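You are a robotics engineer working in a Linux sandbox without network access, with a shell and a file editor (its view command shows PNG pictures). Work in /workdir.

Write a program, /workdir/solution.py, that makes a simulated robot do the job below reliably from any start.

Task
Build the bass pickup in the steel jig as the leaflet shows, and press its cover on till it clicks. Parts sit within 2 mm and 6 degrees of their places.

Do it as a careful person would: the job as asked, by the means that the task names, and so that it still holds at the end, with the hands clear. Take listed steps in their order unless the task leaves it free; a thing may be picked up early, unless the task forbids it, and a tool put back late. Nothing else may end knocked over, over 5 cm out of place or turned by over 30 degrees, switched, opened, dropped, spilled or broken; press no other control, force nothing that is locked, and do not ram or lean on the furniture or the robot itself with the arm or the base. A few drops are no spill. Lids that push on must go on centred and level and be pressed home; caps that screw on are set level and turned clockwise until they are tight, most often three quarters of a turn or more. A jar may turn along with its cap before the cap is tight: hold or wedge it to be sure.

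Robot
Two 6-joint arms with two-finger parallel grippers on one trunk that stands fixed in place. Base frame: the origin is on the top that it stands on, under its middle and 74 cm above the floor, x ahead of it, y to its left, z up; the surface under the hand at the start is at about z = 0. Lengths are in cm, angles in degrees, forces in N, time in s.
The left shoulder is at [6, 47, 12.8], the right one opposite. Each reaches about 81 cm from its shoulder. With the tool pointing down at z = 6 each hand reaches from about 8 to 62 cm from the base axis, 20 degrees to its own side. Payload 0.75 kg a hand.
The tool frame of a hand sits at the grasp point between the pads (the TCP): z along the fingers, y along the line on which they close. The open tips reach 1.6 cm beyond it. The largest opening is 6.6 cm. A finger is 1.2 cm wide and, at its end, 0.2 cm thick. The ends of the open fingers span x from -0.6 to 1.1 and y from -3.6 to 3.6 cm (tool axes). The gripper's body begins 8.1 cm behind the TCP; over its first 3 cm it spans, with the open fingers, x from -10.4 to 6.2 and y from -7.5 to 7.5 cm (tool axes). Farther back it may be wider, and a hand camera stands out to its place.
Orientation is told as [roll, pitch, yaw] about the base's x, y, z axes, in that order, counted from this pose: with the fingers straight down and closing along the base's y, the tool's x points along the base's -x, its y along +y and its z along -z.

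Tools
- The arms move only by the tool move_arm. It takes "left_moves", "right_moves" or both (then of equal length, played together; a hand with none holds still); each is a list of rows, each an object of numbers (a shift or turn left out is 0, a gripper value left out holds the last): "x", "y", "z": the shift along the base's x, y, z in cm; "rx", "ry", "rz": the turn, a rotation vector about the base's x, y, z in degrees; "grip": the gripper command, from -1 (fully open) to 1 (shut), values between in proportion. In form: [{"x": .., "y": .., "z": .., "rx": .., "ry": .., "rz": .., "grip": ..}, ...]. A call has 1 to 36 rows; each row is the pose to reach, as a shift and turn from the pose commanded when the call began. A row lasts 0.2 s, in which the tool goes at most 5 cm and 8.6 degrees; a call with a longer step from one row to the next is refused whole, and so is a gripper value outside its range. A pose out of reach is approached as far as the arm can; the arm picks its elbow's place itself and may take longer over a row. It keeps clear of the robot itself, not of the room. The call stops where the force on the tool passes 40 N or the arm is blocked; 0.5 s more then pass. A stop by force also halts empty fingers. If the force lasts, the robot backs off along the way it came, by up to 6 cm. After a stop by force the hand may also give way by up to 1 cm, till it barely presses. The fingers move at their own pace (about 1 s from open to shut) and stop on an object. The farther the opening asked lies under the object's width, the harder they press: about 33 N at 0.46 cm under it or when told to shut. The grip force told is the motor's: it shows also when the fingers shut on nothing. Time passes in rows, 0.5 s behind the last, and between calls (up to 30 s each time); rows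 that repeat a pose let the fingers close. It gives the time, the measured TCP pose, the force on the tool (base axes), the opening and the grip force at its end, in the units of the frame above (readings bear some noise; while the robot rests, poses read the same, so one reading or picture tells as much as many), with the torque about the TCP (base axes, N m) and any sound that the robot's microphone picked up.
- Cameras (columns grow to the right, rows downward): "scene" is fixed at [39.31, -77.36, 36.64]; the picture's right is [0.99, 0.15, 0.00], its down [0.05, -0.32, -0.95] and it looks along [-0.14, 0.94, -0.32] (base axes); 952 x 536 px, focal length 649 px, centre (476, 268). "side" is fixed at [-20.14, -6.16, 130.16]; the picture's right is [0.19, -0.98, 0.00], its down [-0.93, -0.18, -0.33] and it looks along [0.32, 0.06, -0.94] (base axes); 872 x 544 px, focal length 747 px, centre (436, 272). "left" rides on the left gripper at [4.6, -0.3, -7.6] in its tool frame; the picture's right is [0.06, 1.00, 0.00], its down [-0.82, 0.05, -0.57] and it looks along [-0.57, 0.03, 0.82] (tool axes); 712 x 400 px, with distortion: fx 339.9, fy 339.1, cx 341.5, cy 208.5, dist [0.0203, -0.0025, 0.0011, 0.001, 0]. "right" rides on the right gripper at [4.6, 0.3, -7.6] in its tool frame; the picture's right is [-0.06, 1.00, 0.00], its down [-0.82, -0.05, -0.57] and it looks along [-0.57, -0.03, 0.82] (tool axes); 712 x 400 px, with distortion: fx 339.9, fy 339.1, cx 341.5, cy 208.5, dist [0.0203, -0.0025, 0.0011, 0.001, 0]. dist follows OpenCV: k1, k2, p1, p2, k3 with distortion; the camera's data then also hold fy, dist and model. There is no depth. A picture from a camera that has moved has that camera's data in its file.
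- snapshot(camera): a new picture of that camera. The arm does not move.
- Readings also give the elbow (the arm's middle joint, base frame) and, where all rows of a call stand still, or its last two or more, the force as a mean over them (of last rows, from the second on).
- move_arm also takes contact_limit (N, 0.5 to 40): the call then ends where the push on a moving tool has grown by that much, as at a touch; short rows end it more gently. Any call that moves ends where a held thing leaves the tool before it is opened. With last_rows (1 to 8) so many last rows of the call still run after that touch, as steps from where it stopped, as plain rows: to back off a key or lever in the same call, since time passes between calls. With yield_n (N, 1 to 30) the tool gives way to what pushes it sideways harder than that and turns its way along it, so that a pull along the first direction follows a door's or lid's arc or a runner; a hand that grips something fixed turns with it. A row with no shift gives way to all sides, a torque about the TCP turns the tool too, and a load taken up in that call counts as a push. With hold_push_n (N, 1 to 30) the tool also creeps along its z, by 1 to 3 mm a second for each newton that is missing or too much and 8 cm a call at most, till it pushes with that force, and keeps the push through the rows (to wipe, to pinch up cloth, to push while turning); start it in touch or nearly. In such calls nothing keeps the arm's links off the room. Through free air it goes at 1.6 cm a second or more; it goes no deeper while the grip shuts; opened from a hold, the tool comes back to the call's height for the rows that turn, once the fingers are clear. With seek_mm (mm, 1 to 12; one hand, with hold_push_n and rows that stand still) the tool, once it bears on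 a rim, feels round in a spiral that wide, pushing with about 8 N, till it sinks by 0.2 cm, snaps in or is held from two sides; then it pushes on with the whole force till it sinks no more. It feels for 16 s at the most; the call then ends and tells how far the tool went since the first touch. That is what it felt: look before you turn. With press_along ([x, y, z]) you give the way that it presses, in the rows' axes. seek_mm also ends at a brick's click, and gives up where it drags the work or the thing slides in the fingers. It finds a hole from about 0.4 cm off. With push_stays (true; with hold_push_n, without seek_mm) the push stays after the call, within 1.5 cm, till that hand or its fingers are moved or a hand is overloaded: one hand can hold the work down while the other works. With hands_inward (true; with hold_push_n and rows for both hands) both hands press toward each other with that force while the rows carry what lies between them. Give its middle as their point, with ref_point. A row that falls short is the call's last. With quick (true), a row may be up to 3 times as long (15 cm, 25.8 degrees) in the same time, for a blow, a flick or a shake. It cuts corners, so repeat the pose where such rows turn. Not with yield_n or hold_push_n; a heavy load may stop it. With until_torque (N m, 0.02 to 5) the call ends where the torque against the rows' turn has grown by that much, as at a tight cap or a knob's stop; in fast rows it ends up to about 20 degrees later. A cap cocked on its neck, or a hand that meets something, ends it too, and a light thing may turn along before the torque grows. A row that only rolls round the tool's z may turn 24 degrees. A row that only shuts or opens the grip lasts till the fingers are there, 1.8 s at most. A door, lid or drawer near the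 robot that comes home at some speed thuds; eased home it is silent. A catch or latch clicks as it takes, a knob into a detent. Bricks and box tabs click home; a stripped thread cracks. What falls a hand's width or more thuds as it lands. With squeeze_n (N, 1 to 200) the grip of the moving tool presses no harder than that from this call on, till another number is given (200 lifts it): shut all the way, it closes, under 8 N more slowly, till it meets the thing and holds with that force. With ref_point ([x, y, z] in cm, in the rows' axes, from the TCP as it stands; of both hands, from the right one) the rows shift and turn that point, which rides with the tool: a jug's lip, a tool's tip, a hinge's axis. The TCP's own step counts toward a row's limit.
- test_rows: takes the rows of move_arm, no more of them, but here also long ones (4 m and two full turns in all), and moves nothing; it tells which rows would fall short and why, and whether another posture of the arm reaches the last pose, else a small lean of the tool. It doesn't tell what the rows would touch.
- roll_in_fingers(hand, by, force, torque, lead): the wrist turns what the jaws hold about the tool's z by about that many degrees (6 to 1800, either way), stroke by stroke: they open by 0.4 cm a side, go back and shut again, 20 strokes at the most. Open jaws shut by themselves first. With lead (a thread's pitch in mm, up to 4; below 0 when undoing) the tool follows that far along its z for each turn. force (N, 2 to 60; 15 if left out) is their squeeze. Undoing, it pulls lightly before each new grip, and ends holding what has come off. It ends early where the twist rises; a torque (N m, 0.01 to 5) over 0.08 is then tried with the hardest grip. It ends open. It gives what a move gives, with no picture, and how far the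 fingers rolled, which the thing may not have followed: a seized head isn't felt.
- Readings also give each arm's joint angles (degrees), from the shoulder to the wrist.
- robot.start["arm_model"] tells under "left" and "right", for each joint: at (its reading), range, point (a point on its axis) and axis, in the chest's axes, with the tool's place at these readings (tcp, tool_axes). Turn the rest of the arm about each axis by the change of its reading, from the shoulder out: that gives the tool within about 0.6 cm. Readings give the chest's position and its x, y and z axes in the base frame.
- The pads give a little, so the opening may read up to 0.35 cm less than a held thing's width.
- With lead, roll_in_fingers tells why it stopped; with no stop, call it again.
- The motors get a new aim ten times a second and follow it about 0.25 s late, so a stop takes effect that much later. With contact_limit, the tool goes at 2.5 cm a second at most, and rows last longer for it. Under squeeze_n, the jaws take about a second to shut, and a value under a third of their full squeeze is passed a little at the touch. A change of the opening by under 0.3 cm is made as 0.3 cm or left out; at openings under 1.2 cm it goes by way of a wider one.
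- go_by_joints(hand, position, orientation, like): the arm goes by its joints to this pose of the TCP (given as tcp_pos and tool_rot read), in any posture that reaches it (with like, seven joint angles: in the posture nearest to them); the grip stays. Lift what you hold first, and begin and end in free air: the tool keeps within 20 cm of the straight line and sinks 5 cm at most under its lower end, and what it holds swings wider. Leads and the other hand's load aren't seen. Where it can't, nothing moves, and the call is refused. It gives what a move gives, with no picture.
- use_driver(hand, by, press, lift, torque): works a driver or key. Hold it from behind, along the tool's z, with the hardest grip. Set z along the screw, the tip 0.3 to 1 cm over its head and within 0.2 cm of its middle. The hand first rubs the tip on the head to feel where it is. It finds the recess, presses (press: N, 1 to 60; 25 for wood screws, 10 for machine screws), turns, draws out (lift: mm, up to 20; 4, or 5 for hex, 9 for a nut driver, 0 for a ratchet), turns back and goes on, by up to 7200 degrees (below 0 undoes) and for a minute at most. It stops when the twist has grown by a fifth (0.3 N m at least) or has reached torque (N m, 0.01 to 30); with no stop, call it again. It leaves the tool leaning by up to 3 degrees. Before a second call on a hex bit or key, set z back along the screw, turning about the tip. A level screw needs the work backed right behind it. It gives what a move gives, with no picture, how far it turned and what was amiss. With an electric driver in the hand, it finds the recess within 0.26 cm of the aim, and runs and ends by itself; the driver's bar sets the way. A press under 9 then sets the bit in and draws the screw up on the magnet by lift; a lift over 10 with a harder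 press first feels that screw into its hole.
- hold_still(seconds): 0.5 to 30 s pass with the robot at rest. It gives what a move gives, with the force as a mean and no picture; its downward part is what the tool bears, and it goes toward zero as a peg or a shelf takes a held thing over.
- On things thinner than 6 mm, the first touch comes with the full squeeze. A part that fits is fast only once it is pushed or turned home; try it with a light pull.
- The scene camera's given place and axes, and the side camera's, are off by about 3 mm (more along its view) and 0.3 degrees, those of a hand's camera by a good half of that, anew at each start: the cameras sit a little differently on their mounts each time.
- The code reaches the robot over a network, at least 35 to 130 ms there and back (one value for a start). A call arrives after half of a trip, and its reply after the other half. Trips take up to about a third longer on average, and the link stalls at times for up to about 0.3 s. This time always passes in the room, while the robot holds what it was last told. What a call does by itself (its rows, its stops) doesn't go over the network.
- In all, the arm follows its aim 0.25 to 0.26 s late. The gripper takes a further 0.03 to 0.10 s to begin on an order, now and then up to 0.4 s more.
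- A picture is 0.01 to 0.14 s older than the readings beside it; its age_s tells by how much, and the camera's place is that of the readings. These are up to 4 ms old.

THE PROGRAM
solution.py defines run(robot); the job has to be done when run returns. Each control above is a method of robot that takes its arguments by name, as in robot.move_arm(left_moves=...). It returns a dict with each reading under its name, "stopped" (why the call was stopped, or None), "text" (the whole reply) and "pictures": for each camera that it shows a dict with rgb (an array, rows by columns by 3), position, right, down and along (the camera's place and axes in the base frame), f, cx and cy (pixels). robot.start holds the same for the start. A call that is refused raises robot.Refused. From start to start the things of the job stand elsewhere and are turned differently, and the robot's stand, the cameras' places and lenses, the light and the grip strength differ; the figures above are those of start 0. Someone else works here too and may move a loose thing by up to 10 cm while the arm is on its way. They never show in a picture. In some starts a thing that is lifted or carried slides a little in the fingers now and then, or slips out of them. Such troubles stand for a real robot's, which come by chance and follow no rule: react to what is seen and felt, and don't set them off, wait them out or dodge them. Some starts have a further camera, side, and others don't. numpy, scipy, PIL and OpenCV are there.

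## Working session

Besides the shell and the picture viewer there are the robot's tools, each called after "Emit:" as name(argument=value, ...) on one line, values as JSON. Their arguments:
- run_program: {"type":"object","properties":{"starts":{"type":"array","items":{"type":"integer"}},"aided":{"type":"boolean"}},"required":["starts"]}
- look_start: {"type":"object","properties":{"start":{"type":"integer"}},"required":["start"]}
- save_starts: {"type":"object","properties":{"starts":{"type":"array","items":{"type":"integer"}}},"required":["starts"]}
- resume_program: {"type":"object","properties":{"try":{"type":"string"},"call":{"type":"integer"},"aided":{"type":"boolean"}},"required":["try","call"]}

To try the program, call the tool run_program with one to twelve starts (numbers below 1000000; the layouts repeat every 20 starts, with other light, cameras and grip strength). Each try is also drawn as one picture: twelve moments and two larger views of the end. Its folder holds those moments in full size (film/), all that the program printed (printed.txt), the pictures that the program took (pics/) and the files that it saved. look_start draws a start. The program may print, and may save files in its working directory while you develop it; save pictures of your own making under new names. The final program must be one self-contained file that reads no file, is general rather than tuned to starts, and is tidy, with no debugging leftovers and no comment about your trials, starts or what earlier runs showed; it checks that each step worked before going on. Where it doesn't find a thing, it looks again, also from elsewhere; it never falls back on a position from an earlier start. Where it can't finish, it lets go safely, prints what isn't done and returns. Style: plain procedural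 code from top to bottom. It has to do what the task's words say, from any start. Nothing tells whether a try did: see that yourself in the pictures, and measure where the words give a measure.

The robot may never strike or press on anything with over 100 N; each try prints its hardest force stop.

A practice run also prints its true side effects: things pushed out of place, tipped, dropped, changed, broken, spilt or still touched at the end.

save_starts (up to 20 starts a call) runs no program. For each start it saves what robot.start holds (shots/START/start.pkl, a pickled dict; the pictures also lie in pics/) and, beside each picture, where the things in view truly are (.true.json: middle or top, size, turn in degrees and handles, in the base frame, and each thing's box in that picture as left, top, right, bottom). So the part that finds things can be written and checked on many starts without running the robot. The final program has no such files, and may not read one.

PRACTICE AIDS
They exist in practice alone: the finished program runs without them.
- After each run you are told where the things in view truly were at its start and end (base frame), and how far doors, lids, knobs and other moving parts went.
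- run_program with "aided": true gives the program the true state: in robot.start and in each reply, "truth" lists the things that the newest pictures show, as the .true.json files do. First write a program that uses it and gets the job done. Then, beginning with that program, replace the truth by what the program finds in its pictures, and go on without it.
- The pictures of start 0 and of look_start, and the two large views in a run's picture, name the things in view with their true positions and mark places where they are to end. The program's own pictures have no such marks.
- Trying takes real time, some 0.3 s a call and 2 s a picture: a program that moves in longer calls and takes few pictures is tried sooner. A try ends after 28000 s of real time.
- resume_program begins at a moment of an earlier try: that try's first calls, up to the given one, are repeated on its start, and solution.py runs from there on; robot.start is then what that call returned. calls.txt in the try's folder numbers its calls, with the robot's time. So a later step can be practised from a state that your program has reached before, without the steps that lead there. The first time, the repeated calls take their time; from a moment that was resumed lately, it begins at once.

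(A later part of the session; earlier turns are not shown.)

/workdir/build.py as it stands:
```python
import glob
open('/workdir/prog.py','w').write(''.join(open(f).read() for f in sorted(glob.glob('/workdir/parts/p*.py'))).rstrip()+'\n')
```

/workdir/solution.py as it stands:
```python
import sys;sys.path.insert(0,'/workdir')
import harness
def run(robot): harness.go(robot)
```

```bash
cd /workdir; sed -n 1660,2030p prog.py
```

```text
        state["jig"] = np.array([*pose[:2, 3], heading(pose)])


def look_at_jig(aside, height, liked=25):
    views = look_at(state["jig"][0], state["jig"][1] + aside, height, liked)
    for view in views:
        follow_jig(view)
    return views


def review_poles():
    """Looks down on the work and, where two views agree, corrects the list of built poles."""
    doubted = [("pole", number) for number in range(NEEDED["pole"])]
    for aside in (-2, 2):
        views = look_at_jig(aside, 11)
        doubted = [step for step in doubted for view in views
                   if holds_pole(view, seat_of(*step)) == (step not in state["built"])]
        if not doubted:
            return
    state["built"] = [step for step in STEPS if (step in state["built"]) != (step in doubted)]


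def look_over_jig(kind):
    """Looks for a part that has come to lie on the jig. It counts as built if it sits well, and else as loose."""
    if kind == "pole":
        return review_poles()
    seats = {number: seat_of(kind, number) for number in range(NEEDED[kind]) if (kind, number) not in state["built"]}
    views = [screened(view, kind, seats[min(seats)]) for aside, liked in ((-4, 25), (4, 25), (0, -5))
             for view in look_at_jig(aside, 14, liked)]
    if not views:
        raise Trouble("neither camera can get over the jig")
    pose = see_astray(views, kind, list(seats.values()))
    if pose is None and kind == "coil":
        kind, seats = "upright coil", {}
        pose = see_astray(views, kind, [])
    if pose is None:
        return
    pose = pose if pose[0, 0] > 0 else pose @ HALF_TURN
    for number, seat in seats.items():
        if sits_well(kind, invert(seat) @ pose):
            return note_built(kind, number, invert(seat) @ pose)
    thing = {"kind": kind, "pose": work_pose() @ pose, "spread": np.diag([0.1] * 3 + [0.03] * 3) ** 2,
             "merit": 1, "astray": True}
    for twin in loose(kind):
        if covers(thing, middle_of(twin), 0.3):
            forget(twin)
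    state["things"].append(thing)


def look_for_lost(kind, place):
    if over_jig(place, 7):
        look_over_jig(kind)
    look_about(place)


# ---------------------------------------------------------------- building

# The heights over its seat at which a part has to pass something closely.
RIMS = {"plate": [0.25], "bar": [0.38], "coil": [0.75], "pole": [1.4], "cover": [2.2, 0.9]}
STEPS = [(kind, number) for kind in ("plate", "bar", "coil", "pole", "cover") for number in range(NEEDED[kind])]


def see_pole_top(view, trust=1.0):
    """The fit of the held pole's top, and how far that has moved between the fingers. Trust favours no move."""
    hand, _, grasp = state["held"]
    expected, view = invert(grasp @ camera_mount(hand)), dict(view, free=np.ones_like(view["free"]))
    fits = [fit(view, POLE_TOP, expected @ step, [0.04, 0.02, 0.01, 0.002, 0.002, 0.002], (0, 0, 1.8), (2, 2))
            for step in shift(np.arange(-0.48, 0.49, 0.06))]
    moves = np.array([(invert(expected) @ match["pose"])[0, 3] for match in fits])
    best = np.argmax(np.where(abs(moves) < 0.08, trust, 1) * [merit(match) for match in fits])
    return fits[best], moves[best]


def see_held(view, leeway):
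    """Measures anew how the held part sits in the fingers. A pole whose top moved beyond the leeway has pivoted."""
    hand, kind, grasp = state["held"]
    pinch, mount = apply(grasp, [PINCH])[0], camera_mount(hand)
    expected = invert(grasp @ mount)
    if kind == "pole":
        match, moved = see_pole_top(view)
        if abs(moved) > leeway:
            pitches = np.degrees(np.arcsin(np.clip(moved / (1.8 - pinch[2]), -0.6, 0.6))) * np.array([0.7, 1, 1.35])
            slid = fit(view, HELD_POLE, match["pose"], [0.04, 0.02, 0.04, 0.005, 0.01, 0.005], pinch)
            pivoted = max((fit(view, HELD_POLE, pose, [0.03, 0.02, 0.04, 0.005, 0.08, 0.005], pinch)
                           for pose in turned_about(expected, pinch, 1, pitches)), key=merit)
            match = slid if merit(slid) > 1.15 * merit(pivoted) else pivoted
    else:
        match = track(view, MODELS[kind], turned_about(expected, pinch, 1, (0, -7, 7, -14, 14)),
                      [0.25, 0.05, 0.15, 0.05, 0.06, 0.03], 20, pinch)
        if match["share"] < 0.5:
            match = max(match, locate(view, MODELS[kind], turned_about(expected, pinch, 1, range(-45, 46, 5)),
                                      [0.5, 0.1, 0.5, 0.1, 0.15, 0.05], 30, 8, pinch), key=merit)
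    if match["share"] > 0.45 or kind != "pole":
        state["held"] = hand, kind, invert(mount @ match["pose"])
    if match["share"] <= 0.45:
        raise Trouble("the %s cannot be made out in the fingers" % kind)
    if kind != "pole" and np.linalg.norm(outline(kind, match["pose"]) - outline(kind, expected), axis=1).max() > 1.1:
        raise Trouble("the %s has swung round in the fingers" % kind)


def look_at_held(leeway=None):
    """Takes a view of the held part and checks how it is held. A pole is measured only if a leeway is given."""
    hand, kind, _ = state["held"]
    view = look(hand)
    if not holds(hand, kind):
        raise Trouble("the %s slipped out of the fingers" % kind)
    if kind != "pole" or leeway:
        see_held(view, leeway)
    return view


def take_aim(seat, leeway=None):
    """Looks at the held part and its seat. Returns the seat's pose and the part's miss, sideways and upward.

    Without a leeway, a pole's miss is endless if it has moved in the fingers.
    """
    view = look_at_held(leeway)
    hand, kind, grasp = state["held"]
    part = invert(grasp @ camera_mount(hand))
    aim = see_work(view, kind, seat, part) @ seat
    miss = to_twist(invert(aim) @ part)
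    sideways = np.hypot(*miss[:2]) + abs(miss[5]) * max(SIZE[kind][0] - 1, 0) / 2
    if kind == "pole" and not leeway and abs(see_pole_top(view, 1.25)[1]) > 0.08:
        sideways = np.inf
    return camera_pose(view) @ aim, sideways, miss[2]


def release_height(seat):
    """How far over its seat the held part is when the opening fingers just have room."""
    _, kind, grasp = state["held"]
    lifts = np.arange(0, 1.1, 0.04)
    free = room_around(shift(z=lifts) @ work_pose() @ seat @ grasp, SIZE[kind][1] + GAP_TO_LET_GO) > 0.1
    if not free.any() or lifts[np.argmax(free)] > RIMS[kind][-1] + 0.15:
        raise Trouble("the %s is held so that the fingers have no room" % kind)
    return lifts[np.argmax(free)]


def first_stop(seat):
    """The tool's pose for a first look: over the seat or, for a pole, with the jig's bright steel behind it."""
    hand, kind, grasp = state["held"]
    part = shift(z=RIMS[kind][0] + 1.2) @ seat
    if kind == "pole":
        middle, eye = part[:3, 3] + [0, 0, 0.9], (part @ grasp @ camera_mount(hand))[:3, 3]
        behind = eye + (middle - eye) * (eye[2] - 2) / (eye[2] - middle[2])
        aside = shift(y=np.sign(seat[1, 3]) * 3.5 - behind[1]) @ part
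        if reachable(joints_for(hand, work_pose() @ aside @ grasp)):
            part = aside
    return work_pose() @ part @ grasp


def line_up(seat, rim, leeway):
    """Brings the held part to hover over a rim, by what the camera shows. Returns the seat's pose if that works."""
    hand, kind, _ = state["held"]
    aim, sideways, height = take_aim(seat, leeway)
    for step in range(3):
        grasp = state["held"][2]
        hover = shift(z=rim + 0.45) @ aim @ grasp
        if sideways > 0.5:
            glide(hand, shift(z=0.6) @ hover)
        if sideways > 0.5 or height > rim + 0.65:
            dip(hand, hover, 0.3 * (rim == RIMS[kind][0]))
        else:
            settle(hand, hover, invert(grasp)[:3, 3], 0.06, 0.22)
        aim, sideways, height = take_aim(seat)
        if sideways < 0.13 + 0.03 * step:
            return aim
        if sideways == np.inf:
            break
    glide(hand, shift(z=0.5) @ tool_now(hand))
    return None


def lower(seat, aim, rim, depth):
    """Lowers the held part to a height over its seat. Returns the seat's pose unless it catches on the rim."""
    hand, kind, grasp = state["held"]
    dip(hand, shift(z=depth) @ aim @ grasp)
    tries, play = (2, 0.14) if kind == "pole" else (4, 0.35)
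    for step in range(tries + 1):
        aim, sideways, height = take_aim(seat)
        grasp = state["held"][2]
        inside = height < min(rim - 0.27, depth + 0.4) and sideways < 0.22
        would_drop = depth > rim - 0.45 and height < rim + 0.1 and sideways < 0.08 + 0.015 * min(step, 2)
        if inside or would_drop:
            return aim
        if step == tries or sideways > play:
            break
        if kind != "pole" and sideways > 0.08:
            settle(hand, shift(z=height) @ aim @ grasp, invert(grasp)[:3, 3], 0.04, 1, 1)
        if height > depth + 0.2 and (kind == "pole" or sideways < 0.08 or height > rim + 0.1):
            glide(hand, shift(z=depth - height) @ tool_now(hand), pace=0.3, learn=0)
    glide(hand, shift(z=max(rim + 1.0 - height, 0.3)) @ tool_now(hand), pace=0.6)
    return None


def pass_rim(seat, rim):
    """Lowers the held part past a rim, and a pole on down its hole. Lifts it and aims anew where it catches."""
    hand, kind, _ = state["held"]
    for attempt in range(5):
        if attempt and kind == "pole":
            glide(hand, first_stop(seat))
        aim = line_up(seat, rim, 0.05 if attempt else 0.2)
        lift = release_height(seat)
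        if aim is not None:
            aim = lower(seat, aim, rim, max(lift, rim - 0.55))
        if aim is not None and kind == "pole" and lift < rim - 0.7:
            aim = lower(seat, aim, rim, lift)
        if aim is not None:
            return
    raise Trouble("the %s does not go into its seat" % kind)


def bring_near(goal):
    """Carries a long part up to the jig and looks at it there, since one that has swung down would strike the work."""
    hand = state["held"][0]
    path = route(hand, goal, load=held_outline())
    near = [any(over_jig(corner, 2) for corner in corners) for corners in apply(tool_pose(hand, path), held_outline())]
    follow(hand, path[:max(np.argmax(near), 4)], learn=0.3)
    look_at_held()


def insert(seat):
    """Carries the held part to its seat, lowers it in and lets go."""
    hand, kind, grasp = state["held"]
    seat = seat @ plan_placing(hand, kind, grasp, work_pose() @ seat)[1]
    if kind != "pole":
        bring_near(first_stop(seat))
    travel(hand, first_stop(seat), load=held_outline())
    for rim in RIMS[kind]:
        pass_rim(seat, rim)
    let_go(GAP_TO_LET_GO)


def inspect(kind, number):
    """Checks the part that was just let go. In doubt, the jig is looked over from several sides."""
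    hand, seat = state["working"], seat_of(kind, number)
    set_opening(hand, WIDEST)
    view = look(hand)
    error = (np.eye(4) if holds_pole(view, seat) else None) if kind == "pole" else see_seated(view, kind, seat)
    if error is not None and sits_well(kind, error):
        note_built(kind, number, error)
    if (kind, number) not in state["built"] or (kind == "pole" and not missing(kind)):
        look_over_jig(kind)
    if (kind, number) not in state["built"]:
        raise Trouble("the %s does not sit in its seat" % kind)


def free_hand():
    """After some trouble: puts down what is still held and checks the jig's place, or looks for what was lost."""
    if "held" in state:
        hand, kind, _ = state["held"]
        if holds(hand, kind):
            put_down()
            look_at_jig(0, 16)
        else:
            place = tool_now(hand)[:3, 3]
            let_go(GAP_TO_TAKE)
            look_for_lost(part_of(kind), place)


def steps_left():
    return [step for step in STEPS if step not in state["built"]]


def fit_part(kind, number):
    """Takes a loose part of this kind and puts it in its seat, or first where it is better to take.

    Returns whether there was such a part.
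    """
    seat = work_pose() @ seat_of(kind, number)
    thing = choose(kind, seat)
    if thing is None:
        return False
    pick_up(thing, seat)
    ways = ways_to_hold(kind, seat)
    if thing["kind"] != kind:
        set_right()
    elif plan_placing(*state["held"], seat)[0] > min(placing for _, placing in ways.values()) + DETOUR + 1:
        hand, spot, pitch = min(ways, key=lambda way: sum(ways[way]))
        put_down((hand, grasp_pose(kind, 0, spot, pitch, 0)))
    else:
        insert(seat_of(kind, number))
        inspect(kind, number)
    return True


def look_again(kind, attempt):
    """Starts afresh on the parts of a kind: first on the jig, then all over the table."""
    state["things"] = [thing for thing in state["things"] if kind not in thing["kind"]]
    look_over_jig(kind)
    if missing(kind) and not loose(kind):
        search(kind, attempt)


def build():
    """Fits the parts in their order, and goes on after troubles for as long as the work gains ground."""
    most, rounds, searches = 0, 0, 0
    while rounds < 14:
        try:
            free_hand()
            if not steps_left():
                return
            kind, number = steps_left()[0]
            if not fit_part(kind, number):
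                searches += 1
                if searches > 3:
                    return
                look_again(kind, searches)
        except Trouble as trouble:
            print(trouble)
        rounds += 1
        if len(state["built"]) > most:
            most, rounds, searches, state["tried"] = len(state["built"]), 0, 0, []


def press_cover():
    """Presses on the middle of the cover with the shut fingertips. Returns whether it clicked."""
    seat = work_pose() @ seat_of("cover", 0)
    spin, pitch = grid([0, 180, 90, 270], [0, -8, 8, -16, 16, -24, 24])
    presses = shift(z=SIZE["cover"][2]) @ turn(2, spin) @ turn(1, pitch) @ TOOL_DOWN @ shift(*-PINCH)
    tools = seat @ presses
    cost = (pitch / 12) ** 2 + 0.5 * (spin % 180 > 0) + crowding_cost(room_around(shift(z=1) @ tools, 0))
    costs = {hand: cost + posture_cost(hand, tools) + 0.4 * (hand != state["working"]) for hand in SIDE}
    hand = min(costs, key=lambda hand: costs[hand].min())
    best = costs[hand].argmin()
    take_turn(hand)
    for force in (22, 26, 30):
        travel(hand, shift(z=3) @ tools[best], WIDEST)
        view = look(hand)
        cover = track(view, MODELS["cover"], [invert(camera_pose(view)) @ seat], [0.3, 0.3, 0.3, 0.03, 0.03, 0.03], 20)
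        set_opening(hand, 0)
        glide(hand, shift(z=0.1) @ camera_pose(view) @ cover["pose"] @ presses[best], pace=0.6)
        state["reply"] = state["robot"].move_arm(**{hand + "_moves": [{"z": 0}] * 20}, hold_push_n=force)
        sound = str(state["reply"].get("heard"))
        back_off(hand)
        if "snap" in sound or "click" in sound:
            return True
    return False


def withdraw():
    """Leaves the hands empty and clear of the work."""
    for _ in range(4):
        try:
            free_hand()
            park(state["working"])
            return
        except (Trouble, state["robot"].Refused) as trouble:
            print(trouble)


def run(robot):
    wake(robot)
    clicked = False
    try:
        survey()
        build()
        clicked = not steps_left() and press_cover()
    except (Trouble, robot.Refused) as trouble:
        print(trouble)
    withdraw()
    if clicked:
        print("The pickup is built and its cover has clicked home.")
    else:
        left = ["fitting %s %d" % (kind, number + 1) for kind, number in steps_left()]
        print("Not done:", ", ".join(left + ["pressing the cover home"]))
```

```bash
cd /workdir; python3 build.py; cp prog.py solution.py; awk 'length>120' solution.py | wc -l; python3 -m pyflakes solution.py 2>/dev/null; grep -n "open(\|pickle\|truth\|import " solution.py
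```

```text
0
6:import cv2
7:import numpy as np
8:from scipy.spatial.transform import Rotation
```

Emit:
run_program(starts=[300,301,302,303,304,305,306,307,308,309,310,311])

```text
start 300: the program ran to its end; ended at 808 s after 446 calls; force stops 0; side effects: none; picture: runs/064_start300/film.png
truly, at the start (base frame, cm): base plate middle [40.8, 23.5, 1.8], turned -90.0 degrees; ferrite bar middle [22.2, 23.5, 2.0], turned -90.0 degrees; wound coil middle [37.5, 13.8, 1.2], turned 6.0 degrees; ferrite bar middle [26.8, 23.5, 2.0], turned -90.0 degrees; wound coil middle [22.9, 32.6, 1.5], turned -70.0 degrees; pole piece middle [40.9, -21.9, 1.8], turned 163.0 degrees; pole piece middle [17.4, -20.8, 0.9], turned 127.0 degrees; pole piece middle [16.8, -24.7, 0.9], turned 5.0 degrees; pole piece middle [18.6, -32.4, 0.9], turned 89.0 degrees; pole piece middle [42.5, -15.5, 1.8], turned -98.0 degrees; pole piece middle [35.4, -20.3, 1.8], turned 56.0 degrees; pole piece middle [34.4, -25.7, 1.8], turned -50.0 degrees; pole piece middle [34.0, -13.7, 1.8], turned -93.0 degrees; pickup cover middle [42.7, -8.5, 2.0], turned -91.0 degrees; pole board middle [32.8, -17.5, 0.7], turned -90.0 degrees; steel pickup jig middle [30.0, 3.0, 1.0], turned -90.0 degrees
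truly, at the end (base frame, cm): base plate middle [30.0, 3.0, 2.6], turned 90.0 degrees; ferrite bar middle [31.2, 3.1, 2.4], turned -90.0 degrees; wound coil middle [31.2, 3.1, 3.5], turned 90.0 degrees; ferrite bar middle [28.9, 3.1, 2.4], turned -90.0 degrees; wound coil middle [28.9, 3.1, 3.5], turned -90.0 degrees; pole piece middle [28.9, 3.9, 3.7], turned 72.0 degrees; pole piece middle [31.2, 4.0, 3.7], turned 34.0 degrees; pole piece middle [31.2, 5.8, 3.7], turned -85.0 degrees; pole piece middle [31.2, 2.2, 3.7], turned -69.0 degrees; pole piece middle [28.9, 5.8, 3.7], turned 94.0 degrees; pole piece middle [31.2, 0.4, 3.7], turned -31.0 degrees; pole piece middle [28.9, 2.2, 3.7], turned -143.0 degrees; pole piece middle [28.9, 0.4, 3.7], turned -179.0 degrees; pickup cover middle [30.0, 3.0, 3.2], turned -90.0 degrees; coil board middle [32.0, 23.5, 0.8], turned -90.0 degrees; pole board middle [32.8, -17.5, 0.7], turned -90.0 degrees
the cover has swung round in the fingers
The pickup is built and its cover has clicked home.

start 301: the program ran to its end; ended at 756 s after 418 calls; force stops 0; side effects: none; picture: runs/064_start301/film.png
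truly, at the start (base frame, cm): base plate middle [35.3, 33.1, 1.8], turned 113.0 degrees; ferrite bar middle [17.9, 28.9, 2.0], turned -95.0 degrees; wound coil middle [26.7, 20.9, 1.6], turned 157.0 degrees; ferrite bar middle [22.5, 28.4, 2.0], turned -95.0 degrees; wound coil middle [23.3, 36.8, 1.6], turned -26.0 degrees; pole piece middle [19.9, -8.0, 1.8], turned -95.0 degrees; pole piece middle [11.1, -21.6, 0.9], turned 111.0 degrees; pole piece middle [19.6, -24.3, 0.9], turned -69.0 degrees; pole piece middle [19.4, -10.5, 1.8], turned -78.0 degrees; pole piece middle [27.4, -19.3, 1.8], turned 25.0 degrees; pole piece middle [26.8, -7.2, 1.8], turned 146.0 degrees; pole piece middle [21.8, -20.4, 1.8], turned 143.0 degrees; pole piece middle [36.0, -4.6, 1.8], turned -51.0 degrees; pickup cover middle [38.5, -20.1, 1.9], turned -34.0 degrees; leaflet middle [52.6, 12.9, 13.3], turned -90.0 degrees; pole board middle [27.0, -12.5, 0.7], turned -90.0 degrees
truly, at the end (base frame, cm): base plate middle [25.0, 8.0, 2.6], turned -90.0 degrees; ferrite bar middle [26.1, 8.0, 2.4], turned 90.0 degrees; wound coil middle [26.2, 8.0, 3.5], turned 90.0 degrees; ferrite bar middle [23.9, 7.9, 2.4], turned -90.0 degrees; wound coil middle [23.9, 8.0, 3.5], turned 90.0 degrees; pole piece middle [23.9, 5.3, 3.7], turned -54.0 degrees; pole piece middle [26.2, 10.7, 3.7], turned 30.0 degrees; pole piece middle [26.2, 7.1, 3.7], turned -150.0 degrees; pole piece middle [23.9, 7.1, 3.7], turned -51.0 degrees; pole piece middle [23.9, 8.9, 3.7], turned -62.0 degrees; pole piece middle [23.9, 10.7, 3.7], turned 59.0 degrees; pole piece middle [26.2, 5.3, 3.7], turned 58.0 degrees; pole piece middle [26.2, 8.9, 3.7], turned 93.0 degrees; pickup cover middle [25.0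, 8.0, 3.2], turned 90.0 degrees; coil board middle [27.7, 28.0, 0.8], turned -95.0 degrees; pole board middle [27.0, -12.5, 0.7], turned -90.0 degrees
The pickup is built and its cover has clicked home.

start 302: the program ran to its end; ended at 785 s after 432 calls; force stops 0; side effects: none; picture: runs/064_start302/film.png
truly, at the start (base frame, cm): base plate middle [37.6, 14.0, 1.5], turned 1.0 degrees; ferrite bar middle [22.2, 23.5, 2.0], turned -90.0 degrees; wound coil middle [44.4, 22.5, 1.6], turned -75.0 degrees; ferrite bar middle [26.8, 23.5, 2.0], turned -90.0 degrees; wound coil middle [35.0, 23.5, 1.6], turned -90.0 degrees; pole piece middle [26.4, -21.9, 1.8], turned -25.0 degrees; pole piece middle [13.4, -27.4, 0.9], turned 78.0 degrees; pole piece middle [20.5, -22.3, 1.8], turned -22.0 degrees; pole piece middle [20.3, -17.8, 1.8], turned 35.0 degrees; pole piece middle [34.8, -10.0, 1.8], turned -155.0 degrees; pole piece middle [37.2, -15.7, 1.8], turned -21.0 degrees; pole piece middle [43.2, -14.2, 1.8], turned -79.0 degrees; pole piece middle [33.5, -24.0, 1.8], turned -132.0 degrees; pickup cover middle [41.0, -23.4, 2.1], turned -140.0 degrees; pole board middle [32.0, -17.5, 0.7], turned -90.0 degrees; steel pickup jig middle [30.0, 3.0, 1.0], turned -90.0 degrees
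truly, at the end (base frame, cm): base plate middle [30.0, 3.0, 2.6], turned -90.0 degrees; ferrite bar middle [28.9, 3.1, 2.4], turned 90.0 degrees; wound coil middle [31.1, 3.0, 3.5], turned -90.0 degrees; ferrite bar middle [31.2, 3.1, 2.4], turned -90.0 degrees; wound coil middle [28.9, 3.1, 3.5], turned -90.0 degrees; pole piece middle [28.9, 2.2, 3.7], turned -117.0 degrees; pole piece middle [31.1, 5.7, 3.7], turned -40.0 degrees; pole piece middle [31.2, 2.1, 3.7], turned -117.0 degrees; pole piece middle [31.2, 3.9, 3.7], turned -60.0 degrees; pole piece middle [28.9, 0.4, 3.7], turned 161.0 degrees; pole piece middle [31.2, 0.3, 3.7], turned -118.0 degrees; pole piece middle [28.9, 5.8, 3.7], turned 127.0 degrees; pole piece middle [28.9, 4.0, 3.7], turned 141.0 degrees; pickup cover middle [30.0, 3.0, 3.2], turned -90.0 degrees; coil board middle [32.0, 23.5, 0.8], turned -90.0 degrees; pole board middle [32.0, -17.5, 0.7], turned -90.0 degrees
The pickup is built and its cover has clicked home.

start 303: the program ran to its end; ended at 870 s after 483 calls; force stops 0; side effects: none; picture: runs/064_start303/film.png
truly, at the start (base frame, cm): base plate middle [32.5, 32.3, 1.7], turned 58.0 degrees; ferrite bar middle [12.2, 23.5, 2.0], turned -90.0 degrees; wound coil middle [20.2, 23.5, 1.6], turned -90.0 degrees; ferrite bar middle [16.8, 23.5, 2.0], turned -90.0 degrees; wound coil middle [25.0, 23.5, 1.6], turned -90.0 degrees; pole piece middle [25.9, -10.9, 1.8], turned 54.0 degrees; pole piece middle [3.4, -21.8, 0.9], turned -176.0 degrees; pole piece middle [8.8, -18.9, 0.9], turned -172.0 degrees; pole piece middle [2.3, -28.8, 0.9], turned 8.0 degrees; pole piece middle [22.3, -24.7, 1.8], turned -62.0 degrees; pole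 piece middle [27.9, -7.2, 0.5], turned -1.0 degrees; pole piece middle [11.6, -9.5, 1.8], turned 22.0 degrees; pole piece middle [27.2, -25.1, 1.8], turned -106.0 degrees; pickup cover middle [33.6, -25.6, 1.8], turned 89.0 degrees; leaflet middle [47.5, 3.0, 13.3], turned -90.0 degrees; pole board middle [23.2, -16.6, 0.7], turned -91.0 degrees
truly, at the end (base frame, cm): base plate middle [20.0, 3.0, 2.6], turned 90.0 degrees; ferrite bar middle [21.1, 3.0, 2.4], turned -90.0 degrees; wound coil middle [18.9, 3.0, 3.5], turned -90.0 degrees; ferrite bar middle [18.8, 3.0, 2.4], turned 90.0 degrees; wound coil middle [21.2, 3.0, 3.5], turned -90.0 degrees; pole piece middle [18.9, 0.3, 3.7], turned 57.0 degrees; pole piece middle [21.1, 3.9, 3.7], turned 87.0 degrees; pole piece middle [21.1, 0.3, 3.7], turned 92.0 degrees; pole piece middle [21.1, 2.1, 3.7], turned -94.0 degrees; pole piece middle [18.9, 5.7, 3.7], turned -137.0 degrees; pole piece middle [21.2, 5.7, 3.7], turned -60.0 degrees; pole piece middle [18.9, 2.1, 3.7], turned 89.0 degrees; pole piece middle [18.8, 3.9, 3.7], turned -168.0 degrees; pickup cover middle [20.0, 3.0, 3.2], turned 90.0 degrees; coil board middle [22.0, 23.5, 0.8], turned -90.0 degrees; pole board middle [23.2, -16.6, 0.7], turned -91.0 degrees
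the left arm was stopped: stopped in row 10 (left hand): the held thing left the tool; the commanded pose is now the measured one
The pickup is built and its cover has clicked home.

start 304: the program ran to its end; ended at 789 s after 426 calls; force stops 0; side effects: none; picture: runs/064_start304/film.png
truly, at the start (base frame, cm): base plate middle [26.0, 31.9, 1.8], turned 1.0 degrees; ferrite bar middle [12.2, 23.5, 2.0], turned -90.0 degrees; wound coil middle [28.9, 14.3, 1.3], turned 17.0 degrees; ferrite bar middle [16.8, 23.5, 2.0], turned -90.0 degrees; wound coil middle [25.0, 23.5, 1.6], turned -90.0 degrees; pole piece middle [17.4, -22.2, 1.8], turned 129.0 degrees; pole piece middle [8.6, -28.6, 0.9], turned 4.0 degrees; pole piece middle [4.4, -22.1, 0.9], turned 33.0 degrees; pole piece middle [11.6, -17.0, 1.8], turned -178.0 degrees; pole piece middle [21.6, -14.4, 1.8], turned -82.0 degrees; pole piece middle [28.3, -8.1, 0.5], turned 175.0 degrees; pole piece middle [22.9, -9.6, 1.8], turned -105.0 degrees; pole piece middle [35.2, -21.2, 0.9], turned -64.0 degrees; pickup cover middle [24.6, -20.0, 2.1], turned 1.0 degrees; leaflet middle [46.5, 4.2, 13.3], turned -91.0 degrees; steel pickup jig middle [20.0, 3.0, 1.0], turned -90.0 degrees
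truly, at the end (base frame, cm): base plate middle [20.0, 3.1, 2.6], turned 90.0 degrees; ferrite bar middle [21.2, 3.0, 2.4], turned -90.0 degrees; wound coil middle [21.2, 3.1, 3.5], turned 90.0 degrees; ferrite bar middle [18.8, 3.1, 2.4], turned 90.0 degrees; wound coil middle [18.8, 3.1, 3.5], turned 90.0 degrees; pole piece middle [21.1, 0.4, 3.7], turned -147.0 degrees; pole piece middle [18.8, 4.0, 3.7], turned -118.0 degrees; pole piece middle [18.9, 2.2, 3.7], turned 90.0 degrees; pole piece middle [21.1, 2.2, 3.7], turned 3.0 degrees; pole piece middle [21.2, 5.8, 3.7], turned -90.0 degrees; pole piece middle [18.8, 0.4, 3.7], turned -150.0 degrees; pole piece middle [21.1, 4.0, 3.7], turned 90.0 degrees; pickup cover middle [20.0, 3.1, 3.2], turned 90.0 degrees; coil board middle [22.0, 23.5, 0.8], turned -90.0 degrees; pole board middle [20.4, -17.1, 0.7], turned -95.0 degrees; steel pickup jig middle [20.0, 3.0, 1.0], turned -90.0 degrees
the pole is not where it was
The pickup is built and its cover has clicked home.

start 305: the program ran to its end; ended at 768 s after 428 calls; force stops 0; side effects: none; picture: runs/064_start305/film.png
truly, at the start (base frame, cm): base plate middle [43.4, 25.0, 1.8], turned 34.0 degrees; ferrite bar middle [22.2, 18.5, 2.0], turned -90.0 degrees; wound coil middle [26.3, 11.1, 1.6], turned 150.0 degrees; ferrite bar middle [26.8, 18.5, 2.0], turned -90.0 degrees; wound coil middle [38.1, 13.3, 1.6], turned 95.0 degrees; pole piece middle [25.8, -31.7, 0.9], turned -94.0 degrees; pole piece middle [24.3, -29.0, 1.8], turned 68.0 degrees; pole piece middle [16.2, -30.3, 0.9], turned -176.0 degrees; pole piece middle [23.6, -35.3, 0.9], turned -5.0 degrees; pole piece middle [26.3, -13.0, 0.9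], turned -123.0 degrees; pole piece middle [32.8, -17.7, 1.8], turned 81.0 degrees; pole piece middle [33.5, -14.8, 1.8], turned 43.0 degrees; pole piece middle [31.4, -21.7, 1.8], turned -137.0 degrees; pickup cover middle [41.0, -27.8, 2.1], turned 0.0 degrees; pole board middle [32.0, -22.5, 0.7], turned -90.0 degrees; coil board middle [32.0, 18.5, 0.8], turned -90.0 degrees
truly, at the end (base frame, cm): base plate middle [30.0, -2.0, 2.6], turned 90.0 degrees; ferrite bar middle [28.9, -1.9, 2.4], turned -90.0 degrees; wound coil middle [31.2, -1.9, 3.5], turned -90.0 degrees; ferrite bar middle [31.2, -1.9, 2.4], turned 90.0 degrees; wound coil middle [28.9, -2.0, 3.5], turned -90.0 degrees; pole piece middle [31.2, -2.9, 3.7], turned -93.0 degrees; pole piece middle [28.9, 0.7, 3.7], turned -28.0 degrees; pole piece middle [31.2, -1.1, 3.7], turned 31.0 degrees; pole piece middle [31.2, -4.7, 3.7], turned 89.0 degrees; pole piece middle [31.2, 0.7, 3.7], turned -124.0 degrees; pole piece middle [28.9, -1.1, 3.7], turned 171.0 degrees; pole piece middle [28.9, -4.7, 3.7], turned 130.0 degrees; pole piece middle [28.9, -2.9, 3.7], turned -52.0 degrees; pickup cover middle [30.0, -2.0, 3.2], turned 90.0 degrees; pole board middle [32.0, -22.5, 0.7], turned -90.0 degrees; coil board middle [32.0, 18.5, 0.8], turned -90.0 degrees
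The pickup is built and its cover has clicked home.

start 306: the program ran to its end; ended at 996 s after 542 calls; force stops 0; side effects: none; picture: runs/064_start306/film.png
truly, at the start (base frame, cm): base plate middle [29.8, 26.3, 1.6], turned -157.0 degrees; ferrite bar middle [7.7, 16.7, 2.0], turned -89.0 degrees; wound coil middle [14.2, 26.4, 1.4], turned -111.0 degrees; ferrite bar middle [12.3, 16.7, 2.0], turned -89.0 degrees; wound coil middle [25.6, 15.7, 1.6], turned -153.0 degrees; pole piece middle [23.5, -14.2, 1.8], turned -178.0 degrees; pole piece middle [1.2, -30.5, 0.9], turned -130.0 degrees; pole piece middle [4.1, -34.4, 0.9], turned -47.0 degrees; pole piece middle [10.3, -34.0, 0.9], turned 85.0 degrees; pole piece middle [18.5, -14.3, 1.8], turned -152.0 degrees; pole piece middle [21.5, -29.7, 1.8], turned -86.0 degrees; pole piece middle [28.5, -17.0, 1.8], turned -84.0 degrees; pole piece middle [18.5, -31.2, 0.5], turned -175.0 degrees; pickup cover middle [23.1, -21.6, 2.1], turned -89.0 degrees; leaflet middle [42.5, -2.0, 13.3], turned -90.0 degrees; steel pickup jig middle [15.0, -2.0, 1.0], turned -90.0 degrees
truly, at the end (base frame, cm): base plate middle [15.0, -2.0, 2.6], turned 90.0 degrees; ferrite bar middle [13.9, -2.0, 2.4], turned -90.0 degrees; wound coil middle [16.1, -2.0, 3.5], turned 90.0 degrees; ferrite bar middle [16.2, -2.0, 2.4], turned -90.0 degrees; wound coil middle [13.9, -1.9, 3.5], turned 90.0 degrees; pole piece middle [13.8, -4.6, 3.7], turned 148.0 degrees; pole piece middle [16.1, -2.9, 3.7], turned 119.0 degrees; pole piece middle [16.1, -4.6, 3.7], turned -164.0 degrees; pole piece middle [13.8, -1.0, 3.7], turned -29.0 degrees; pole piece middle [16.1, -1.0, 3.7], turned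 -120.0 degrees; pole piece middle [13.9, 0.8, 3.7], turned 68.0 degrees; pole piece middle [13.8, -2.8, 3.7], turned 124.0 degrees; pickup cover middle [15.0, -2.0, 3.2], turned 90.0 degrees; pole board middle [17.2, -21.7, 0.7], turned -89.0 degrees; coil board middle [17.5, 16.8, 0.8], turned -89.0 degrees; steel pickup jig middle [15.0, -2.0, 1.0], turned -90.0 degrees
the pole is not where it was
the pole is not where it was
the pole is not where it was
the right arm was stopped: stopped in row 3 (right hand): the arm was blocked (hand on the robot's body); the commanded pose is now the measured one
the pole is not where it was
the pole is not where it was
the pole is not where it was
The pickup is built and its cover has clicked home.

start 307: the program ran to its end; ended at 877 s after 471 calls; force stops 0; side effects: none; picture: runs/064_start307/film.png
truly, at the start (base frame, cm): base plate middle [42.5, 21.0, 1.8], turned 104.0 degrees; ferrite bar middle [22.2, 28.5, 2.0], turned -90.0 degrees; wound coil middle [30.2, 28.5, 1.6], turned -90.0 degrees; ferrite bar middle [26.8, 28.5, 2.0], turned -90.0 degrees; wound coil middle [40.7, 36.0, 1.6], turned 39.0 degrees; pole piece middle [28.5, -16.6, 1.8], turned -160.0 degrees; pole piece middle [18.7, -17.8, 0.5], turned -96.0 degrees; pole piece middle [25.7, -11.0, 1.8], turned -103.0 degrees; pole piece middle [15.0, -17.4, 0.9], turned 43.0 degrees; pole piece middle [33.6, -17.2, 1.8], turned -112.0 degrees; pole piece middle [20.3, -8.0, 1.8], turned 19.0 degrees; pole piece middle [37.6, -21.9, 0.5], turned 179.0 degrees; pole piece middle [26.9, -19.7, 1.8], turned -82.0 degrees; pickup cover middle [35.7, -8.7, 2.1], turned -143.0 degrees; steel pickup jig middle [30.0,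 8.0, 1.0], turned -90.0 degrees; pole board middle [32.5, -12.1, 0.7], turned -92.0 degrees
truly, at the end (base frame, cm): base plate middle [30.0, 8.0, 2.6], turned 90.0 degrees; ferrite bar middle [28.8, 8.0, 2.4], turned -90.0 degrees; wound coil middle [28.8, 8.0, 3.5], turned -90.0 degrees; ferrite bar middle [31.1, 8.0, 2.4], turned 90.0 degrees; wound coil middle [31.1, 7.9, 3.5], turned 90.0 degrees; pole piece middle [28.8, 5.3, 3.7], turned 113.0 degrees; pole piece middle [31.1, 8.8, 3.7], turned -159.0 degrees; pole piece middle [28.8, 7.1, 3.7], turned 167.0 degrees; pole piece middle [31.1, 7.1, 3.7], turned -51.0 degrees; pole piece middle [28.8, 10.7, 3.7], turned 154.0 degrees; pole piece middle [31.1, 5.3, 3.7], turned -70.0 degrees; pole piece middle [31.1, 10.6, 3.7], turned 120.0 degrees; pole piece middle [28.8, 8.9, 3.7], turned -178.0 degrees; pickup cover middle [30.0, 8.0, 3.2], turned -90.0 degrees; coil board middle [32.0, 28.5, 0.8], turned -90.0 degrees; pole board middle [32.4, -12.2, 0.7], turned -92.0 degrees
The pickup is built and its cover has clicked home.

start 308: the program ran to its end; ended at 907 s after 486 calls; force stops 0; side effects: none; picture: runs/064_start308/film.png
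truly, at the start (base frame, cm): base plate middle [43.0, 34.4, 1.8], turned -179.0 degrees; ferrite bar middle [22.2, 28.5, 2.0], turned -90.0 degrees; wound coil middle [21.9, 20.1, 1.6], turned -167.0 degrees; ferrite bar middle [26.8, 28.5, 2.0], turned -90.0 degrees; wound coil middle [42.8, 23.2, 1.6], turned -54.0 degrees; pole piece middle [36.3, -4.9, 1.8], turned 150.0 degrees; pole piece middle [18.9, -20.9, 0.9], turned -87.0 degrees; pole piece middle [24.5, -22.9, 0.9], turned 93.0 degrees; pole piece middle [21.8, -15.6, 1.8], turned 83.0 degrees; pole piece middle [42.2, -5.3, 1.8], turned 145.0 degrees; pole piece middle [45.5, -8.2, 0.5], turned -95.0 degrees; pole piece middle [32.1, -12.0, 1.8], turned -70.0 degrees; pole piece middle [42.6, -15.9, 1.8], turned -145.0 degrees; pickup cover middle [38.0, -12.5, 2.1], turned -90.0 degrees; pole board middle [32.0, -12.5, 0.7], turned -90.0 degrees; steel pickup jig middle [30.0, 8.0, 1.0], turned -90.0 degrees
truly, at the end (base frame, cm): base plate middle [30.0, 8.0, 2.6], turned 90.0 degrees; ferrite bar middle [28.8, 8.0, 2.4], turned -90.0 degrees; wound coil middle [31.2, 8.0, 3.5], turned -90.0 degrees; ferrite bar middle [31.1, 8.0, 2.4], turned -90.0 degrees; wound coil middle [28.9, 7.9, 3.5], turned -90.0 degrees; pole piece middle [28.9, 5.2, 3.7], turned 150.0 degrees; pole piece middle [31.1, 5.3, 3.7], turned -14.0 degrees; pole piece middle [31.2, 7.1, 3.7], turned -109.0 degrees; pole piece middle [28.9, 10.6, 3.7], turned 154.0 degrees; pole piece middle [28.9, 7.0, 3.7], turned 120.0 degrees; pole piece middle [31.2, 10.7, 3.7], turned -121.0 degrees; pole piece middle [28.9, 8.8, 3.7], turned -124.0 degrees; pole piece middle [31.2, 8.9, 3.7], turned 172.0 degrees; pickup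 cover middle [30.0, 8.0, 3.2], turned 90.0 degrees; coil board middle [32.0, 28.5, 0.8], turned -90.0 degrees; pole board middle [32.0, -12.5, 0.7], turned -90.0 degrees
the pole is not where it was
The pickup is built and its cover has clicked home.

start 309: the program ran to its end; ended at 750 s after 413 calls; force stops 0; side effects: none; picture: runs/064_start309/film.png
truly, at the start (base frame, cm): base plate middle [32.2, 25.3, 1.8], turned -4.0 degrees; ferrite bar middle [17.2, 18.5, 2.0], turned -90.0 degrees; wound coil middle [21.3, 28.0, 1.1], turned 0.0 degrees; ferrite bar middle [21.8, 18.5, 2.0], turned -90.0 degrees; wound coil middle [18.2, 11.0, 1.6], turned 25.0 degrees; pole piece middle [28.0, -12.9, 0.9], turned 77.0 degrees; pole piece middle [11.3, -20.7, 0.9], turned -59.0 degrees; pole piece middle [10.6, -25.1, 0.9], turned -22.0 degrees; pole piece middle [20.0, -35.1, 0.9], turned 32.0 degrees; pole piece middle [40.3, -14.2, 0.9], turned -160.0 degrees; pole piece middle [29.5, -29.7, 1.8], turned 11.0 degrees; pole piece middle [25.6, -30.2, 1.8], turned -87.0 degrees; pole piece middle [38.6, -28.5, 1.8], turned 141.0 degrees; pickup cover middle [29.9, -20.4, 2.1], turned -70.0 degrees; pole board middle [27.0, -22.5, 0.7], turned -90.0 degrees; coil board middle [27.0, 18.5, 0.8], turned -90.0 degrees
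truly, at the end (base frame, cm): base plate middle [25.0, -2.0, 2.6], turned 90.0 degrees; ferrite bar middle [26.2, -2.0, 2.4], turned -90.0 degrees; wound coil middle [23.9, -2.0, 3.5], turned 90.0 degrees; ferrite bar middle [23.9, -1.9, 2.4], turned -90.0 degrees; wound coil middle [26.2, -1.9, 3.5], turned 90.0 degrees; pole piece middle [23.9, 0.7, 3.7], turned 79.0 degrees; pole piece middle [26.2, -2.8, 3.7], turned 80.0 degrees; pole piece middle [26.2, -4.7, 3.7], turned 117.0 degrees; pole piece middle [23.9, -2.9, 3.7], turned 98.0 degrees; pole piece middle [23.9, -4.7, 3.7], turned 2.0 degrees; pole piece middle [23.9, -1.1, 3.7], turned 153.0 degrees; pickup cover middle [25.0, -2.0, 3.2], turned -90.0 degrees; pole board middle [27.0, -22.5, 0.7], turned -90.0 degrees; coil board middle [27.0, 18.5, 0.8], turned -90.0 degrees; steel pickup jig middle [25.0, -2.0, 1.0], turned -90.0 degrees
the right arm was stopped: stopped in row 7 (right hand): the held thing left the tool; the commanded pose is now the measured one
The pickup is built and its cover has clicked home.

start 310: the program ran to its end; ended at 895 s after 465 calls; force stops 0; side effects: none; picture: runs/064_start310/film.png
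truly, at the start (base frame, cm): base plate middle [47.8, 26.9, 1.8], turned -91.0 degrees; ferrite bar middle [27.6, 27.3, 2.0], turned -91.0 degrees; wound coil middle [26.9, 37.4, 1.3], turned 63.0 degrees; ferrite bar middle [32.2, 27.2, 2.0], turned -91.0 degrees; wound coil middle [37.6, 22.1, 1.6], turned 74.0 degrees; pole piece middle [25.2, -2.7, 0.5], turned 6.0 degrees; pole piece middle [18.4, -25.2, 0.9], turned 6.0 degrees; pole piece middle [25.4, -26.6, 0.9], turned -155.0 degrees; pole piece middle [21.9, -23.1, 0.9], turned -47.0 degrees; pole piece middle [35.5, -21.1, 0.5], turned 0.0 degrees; pole piece middle [37.5, -17.1, 1.8], turned -67.0 degrees; pole piece middle [49.5, -15.6, 1.8], turned -11.0 degrees; pole piece middle [41.5, -17.0, 1.8], turned 40.0 degrees; pickup cover middle [42.0, -7.0, 2.1], turned -141.0 degrees; steel pickup jig middle [35.0, 8.0, 1.0], turned -90.0 degrees; coil board middle [37.4, 27.2, 0.8], turned -91.0 degrees
truly, at the end (base frame, cm): base plate middle [35.0, 8.0, 2.6], turned 90.0 degrees; ferrite bar middle [33.8, 8.1, 2.4], turned -90.0 degrees; wound coil middle [36.1, 8.0, 3.5], turned -90.0 degrees; ferrite bar middle [36.1, 8.0, 2.4], turned -90.0 degrees; wound coil middle [33.8, 8.0, 3.4], turned 90.0 degrees; pole piece middle [36.1, 10.7, 3.7], turned -1.0 degrees; pole piece middle [36.1, 5.3, 3.7], turned -90.0 degrees; pole piece middle [36.1, 7.1, 3.7], turned 103.0 degrees; pole piece middle [33.8, 10.8, 3.7], turned -136.0 degrees; pole piece middle [36.1, 8.9, 3.7], turned -26.0 degrees; pole piece middle [33.8, 8.9, 3.7], turned -153.0 degrees; pole piece middle [33.8, 7.1, 3.7], turned 142.0 degrees; pole piece middle [33.8, 5.4, 3.7], turned -66.0 degrees; pickup cover middle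 [35.0, 8.0, 3.2], turned -90.0 degrees; coil board middle [37.4, 27.2, 0.8], turned -91.0 degrees; pole board middle [37.8, -10.9, 0.7], turned -84.0 degrees
The pickup is built and its cover has clicked home.

start 311: the program ran to its end; ended at 822 s after 451 calls; force stops 0; side effects: none; picture: runs/064_start311/film.png
truly, at the start (base frame, cm): base plate middle [25.8, 15.2, 1.8], turned 6.0 degrees; ferrite bar middle [22.2, 23.5, 2.0], turned -90.0 degrees; wound coil middle [29.7, 32.9, 1.3], turned -12.0 degrees; ferrite bar middle [26.8, 23.5, 2.0], turned -90.0 degrees; wound coil middle [18.8, 32.8, 1.2], turned -179.0 degrees; pole piece middle [31.1, -18.6, 1.8], turned 1.0 degrees; pole piece middle [16.7, -20.1, 0.9], turned -165.0 degrees; pole piece middle [23.4, -28.5, 0.9], turned -73.0 degrees; pole piece middle [14.7, -23.7, 0.9], turned -45.0 degrees; pole piece middle [30.6, -10.9, 1.8], turned 134.0 degrees; pole piece middle [34.8, -26.8, 0.9], turned -127.0 degrees; pole piece middle [24.5, -11.2, 1.8], turned -75.0 degrees; pole piece middle [27.1, -8.2, 0.9], turned 127.0 degrees; pickup cover middle [41.2, -12.3, 2.1], turned -167.0 degrees; pole board middle [32.0, -17.5, 0.7], turned -90.0 degrees; coil board middle [32.0, 23.5, 0.8], turned -90.0 degrees
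truly, at the end (base frame, cm): base plate middle [30.0, 3.0, 2.6], turned -90.0 degrees; ferrite bar middle [28.8, 3.0, 2.4], turned -90.0 degrees; wound coil middle [28.9, 3.0, 3.5], turned 90.0 degrees; ferrite bar middle [31.1, 3.0, 2.4], turned -90.0 degrees; wound coil middle [31.1, 3.0, 3.5], turned -90.0 degrees; pole piece middle [28.9, 5.7, 3.7], turned -90.0 degrees; pole piece middle [31.1, 5.7, 3.7], turned 105.0 degrees; pole piece middle [31.1, 2.1, 3.7], turned -162.0 degrees; pole piece middle [31.1, 3.9, 3.7], turned -136.0 degrees; pole piece middle [28.9, 0.3, 3.7], turned 134.0 degrees; pole piece middle [31.2, 0.3, 3.7], turned 59.0 degrees; pole piece middle [28.9, 3.9, 3.7], turned -74.0 degrees; pole piece middle [28.9, 2.1, 3.7], turned 118.0 degrees; pickup cover middle [30.0, 3.0, 3.2], turned -90.0 degrees; coil board middle [32.0, 23.5, 0.8], turned -90.0 degrees; pole board middle [32.0, -17.5, 0.7], turned -90.0 degrees
The pickup is built and its cover has clicked home.
```

View /workdir/runs/064_start306/film.png

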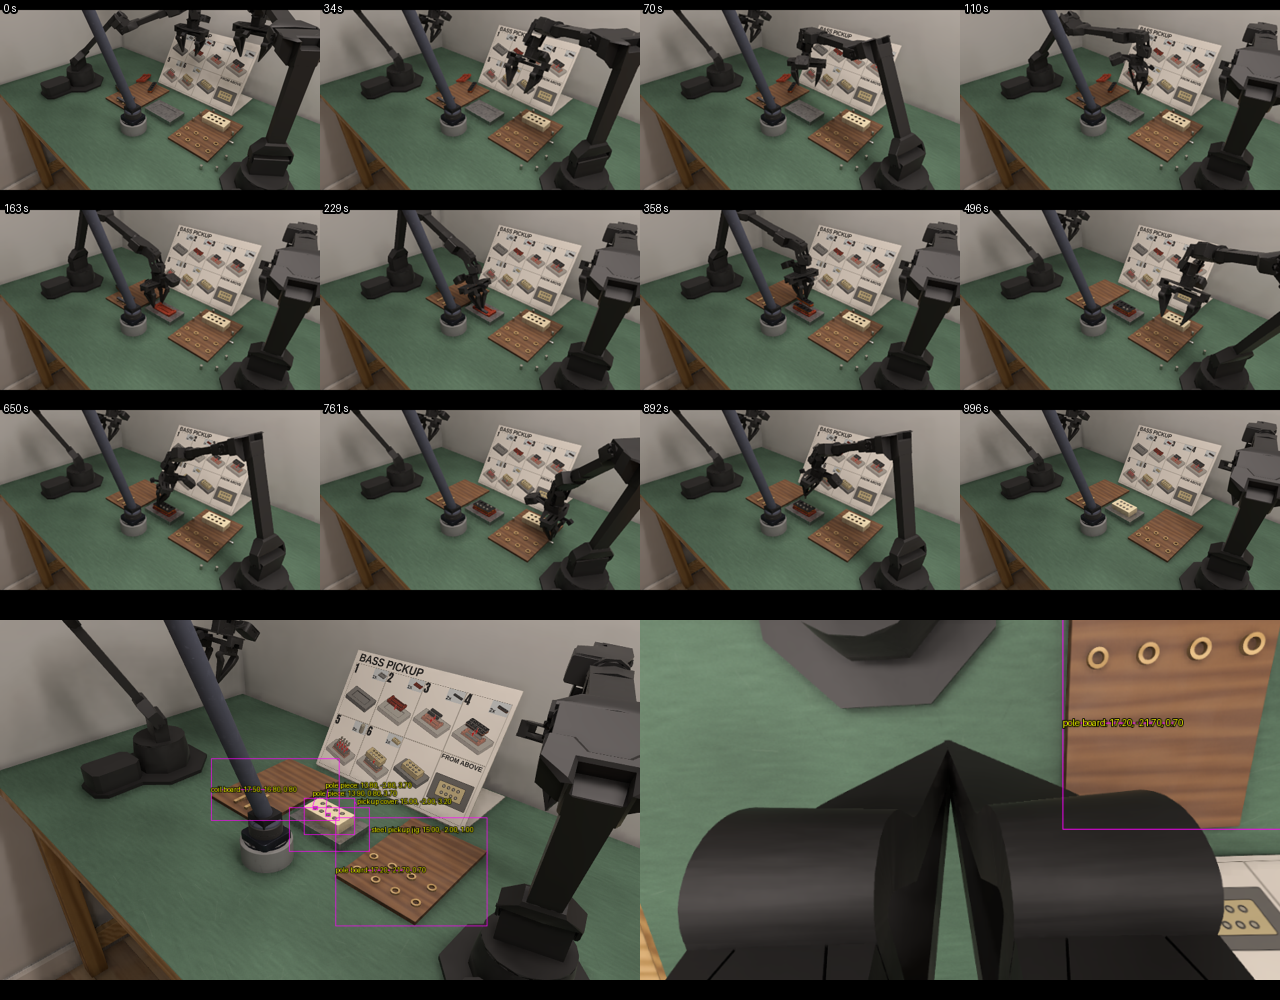

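```bash
cd /workdir; ls runs/064_start306 | head; ls runs/064_start306/pics | wc -l; ls runs/064_start306/pics | tail -20; cat runs/064_start306/printed.txt; grep -n -i "block\|stopp" runs/064_start306/calls.txt | head; head -5 runs/064_start306/calls.txt
```

```text
calls.txt
film
film.png
pics
printed.txt
solution.py
360
572_right.json
572_right.png
575_right.json
575_right.png
576_right.json
576_right.png
578_right.json
578_right.png
579_right.json
579_right.png
581_right.json
581_right.png
583_right.json
583_right.png
585_right.json
585_right.png
589_right.json
589_right.png
592_right.json
592_right.png
the pole is not where it was
the pole is not where it was
the pole is not where it was
the right arm was stopped: stopped in row 3 (right hand): the arm was blocked (hand on the robot's body); the commanded pose is now the measured one
the pole is not where it was
the pole is not where it was
the pole is not where it was
The pickup is built and its cover has clicked home.
1 0.8 s go_by_joints
2 1.6 s go_by_joints
3 6.4 s move_arm
4 6.5 s snapshot
5 9.6 s move_arm
```

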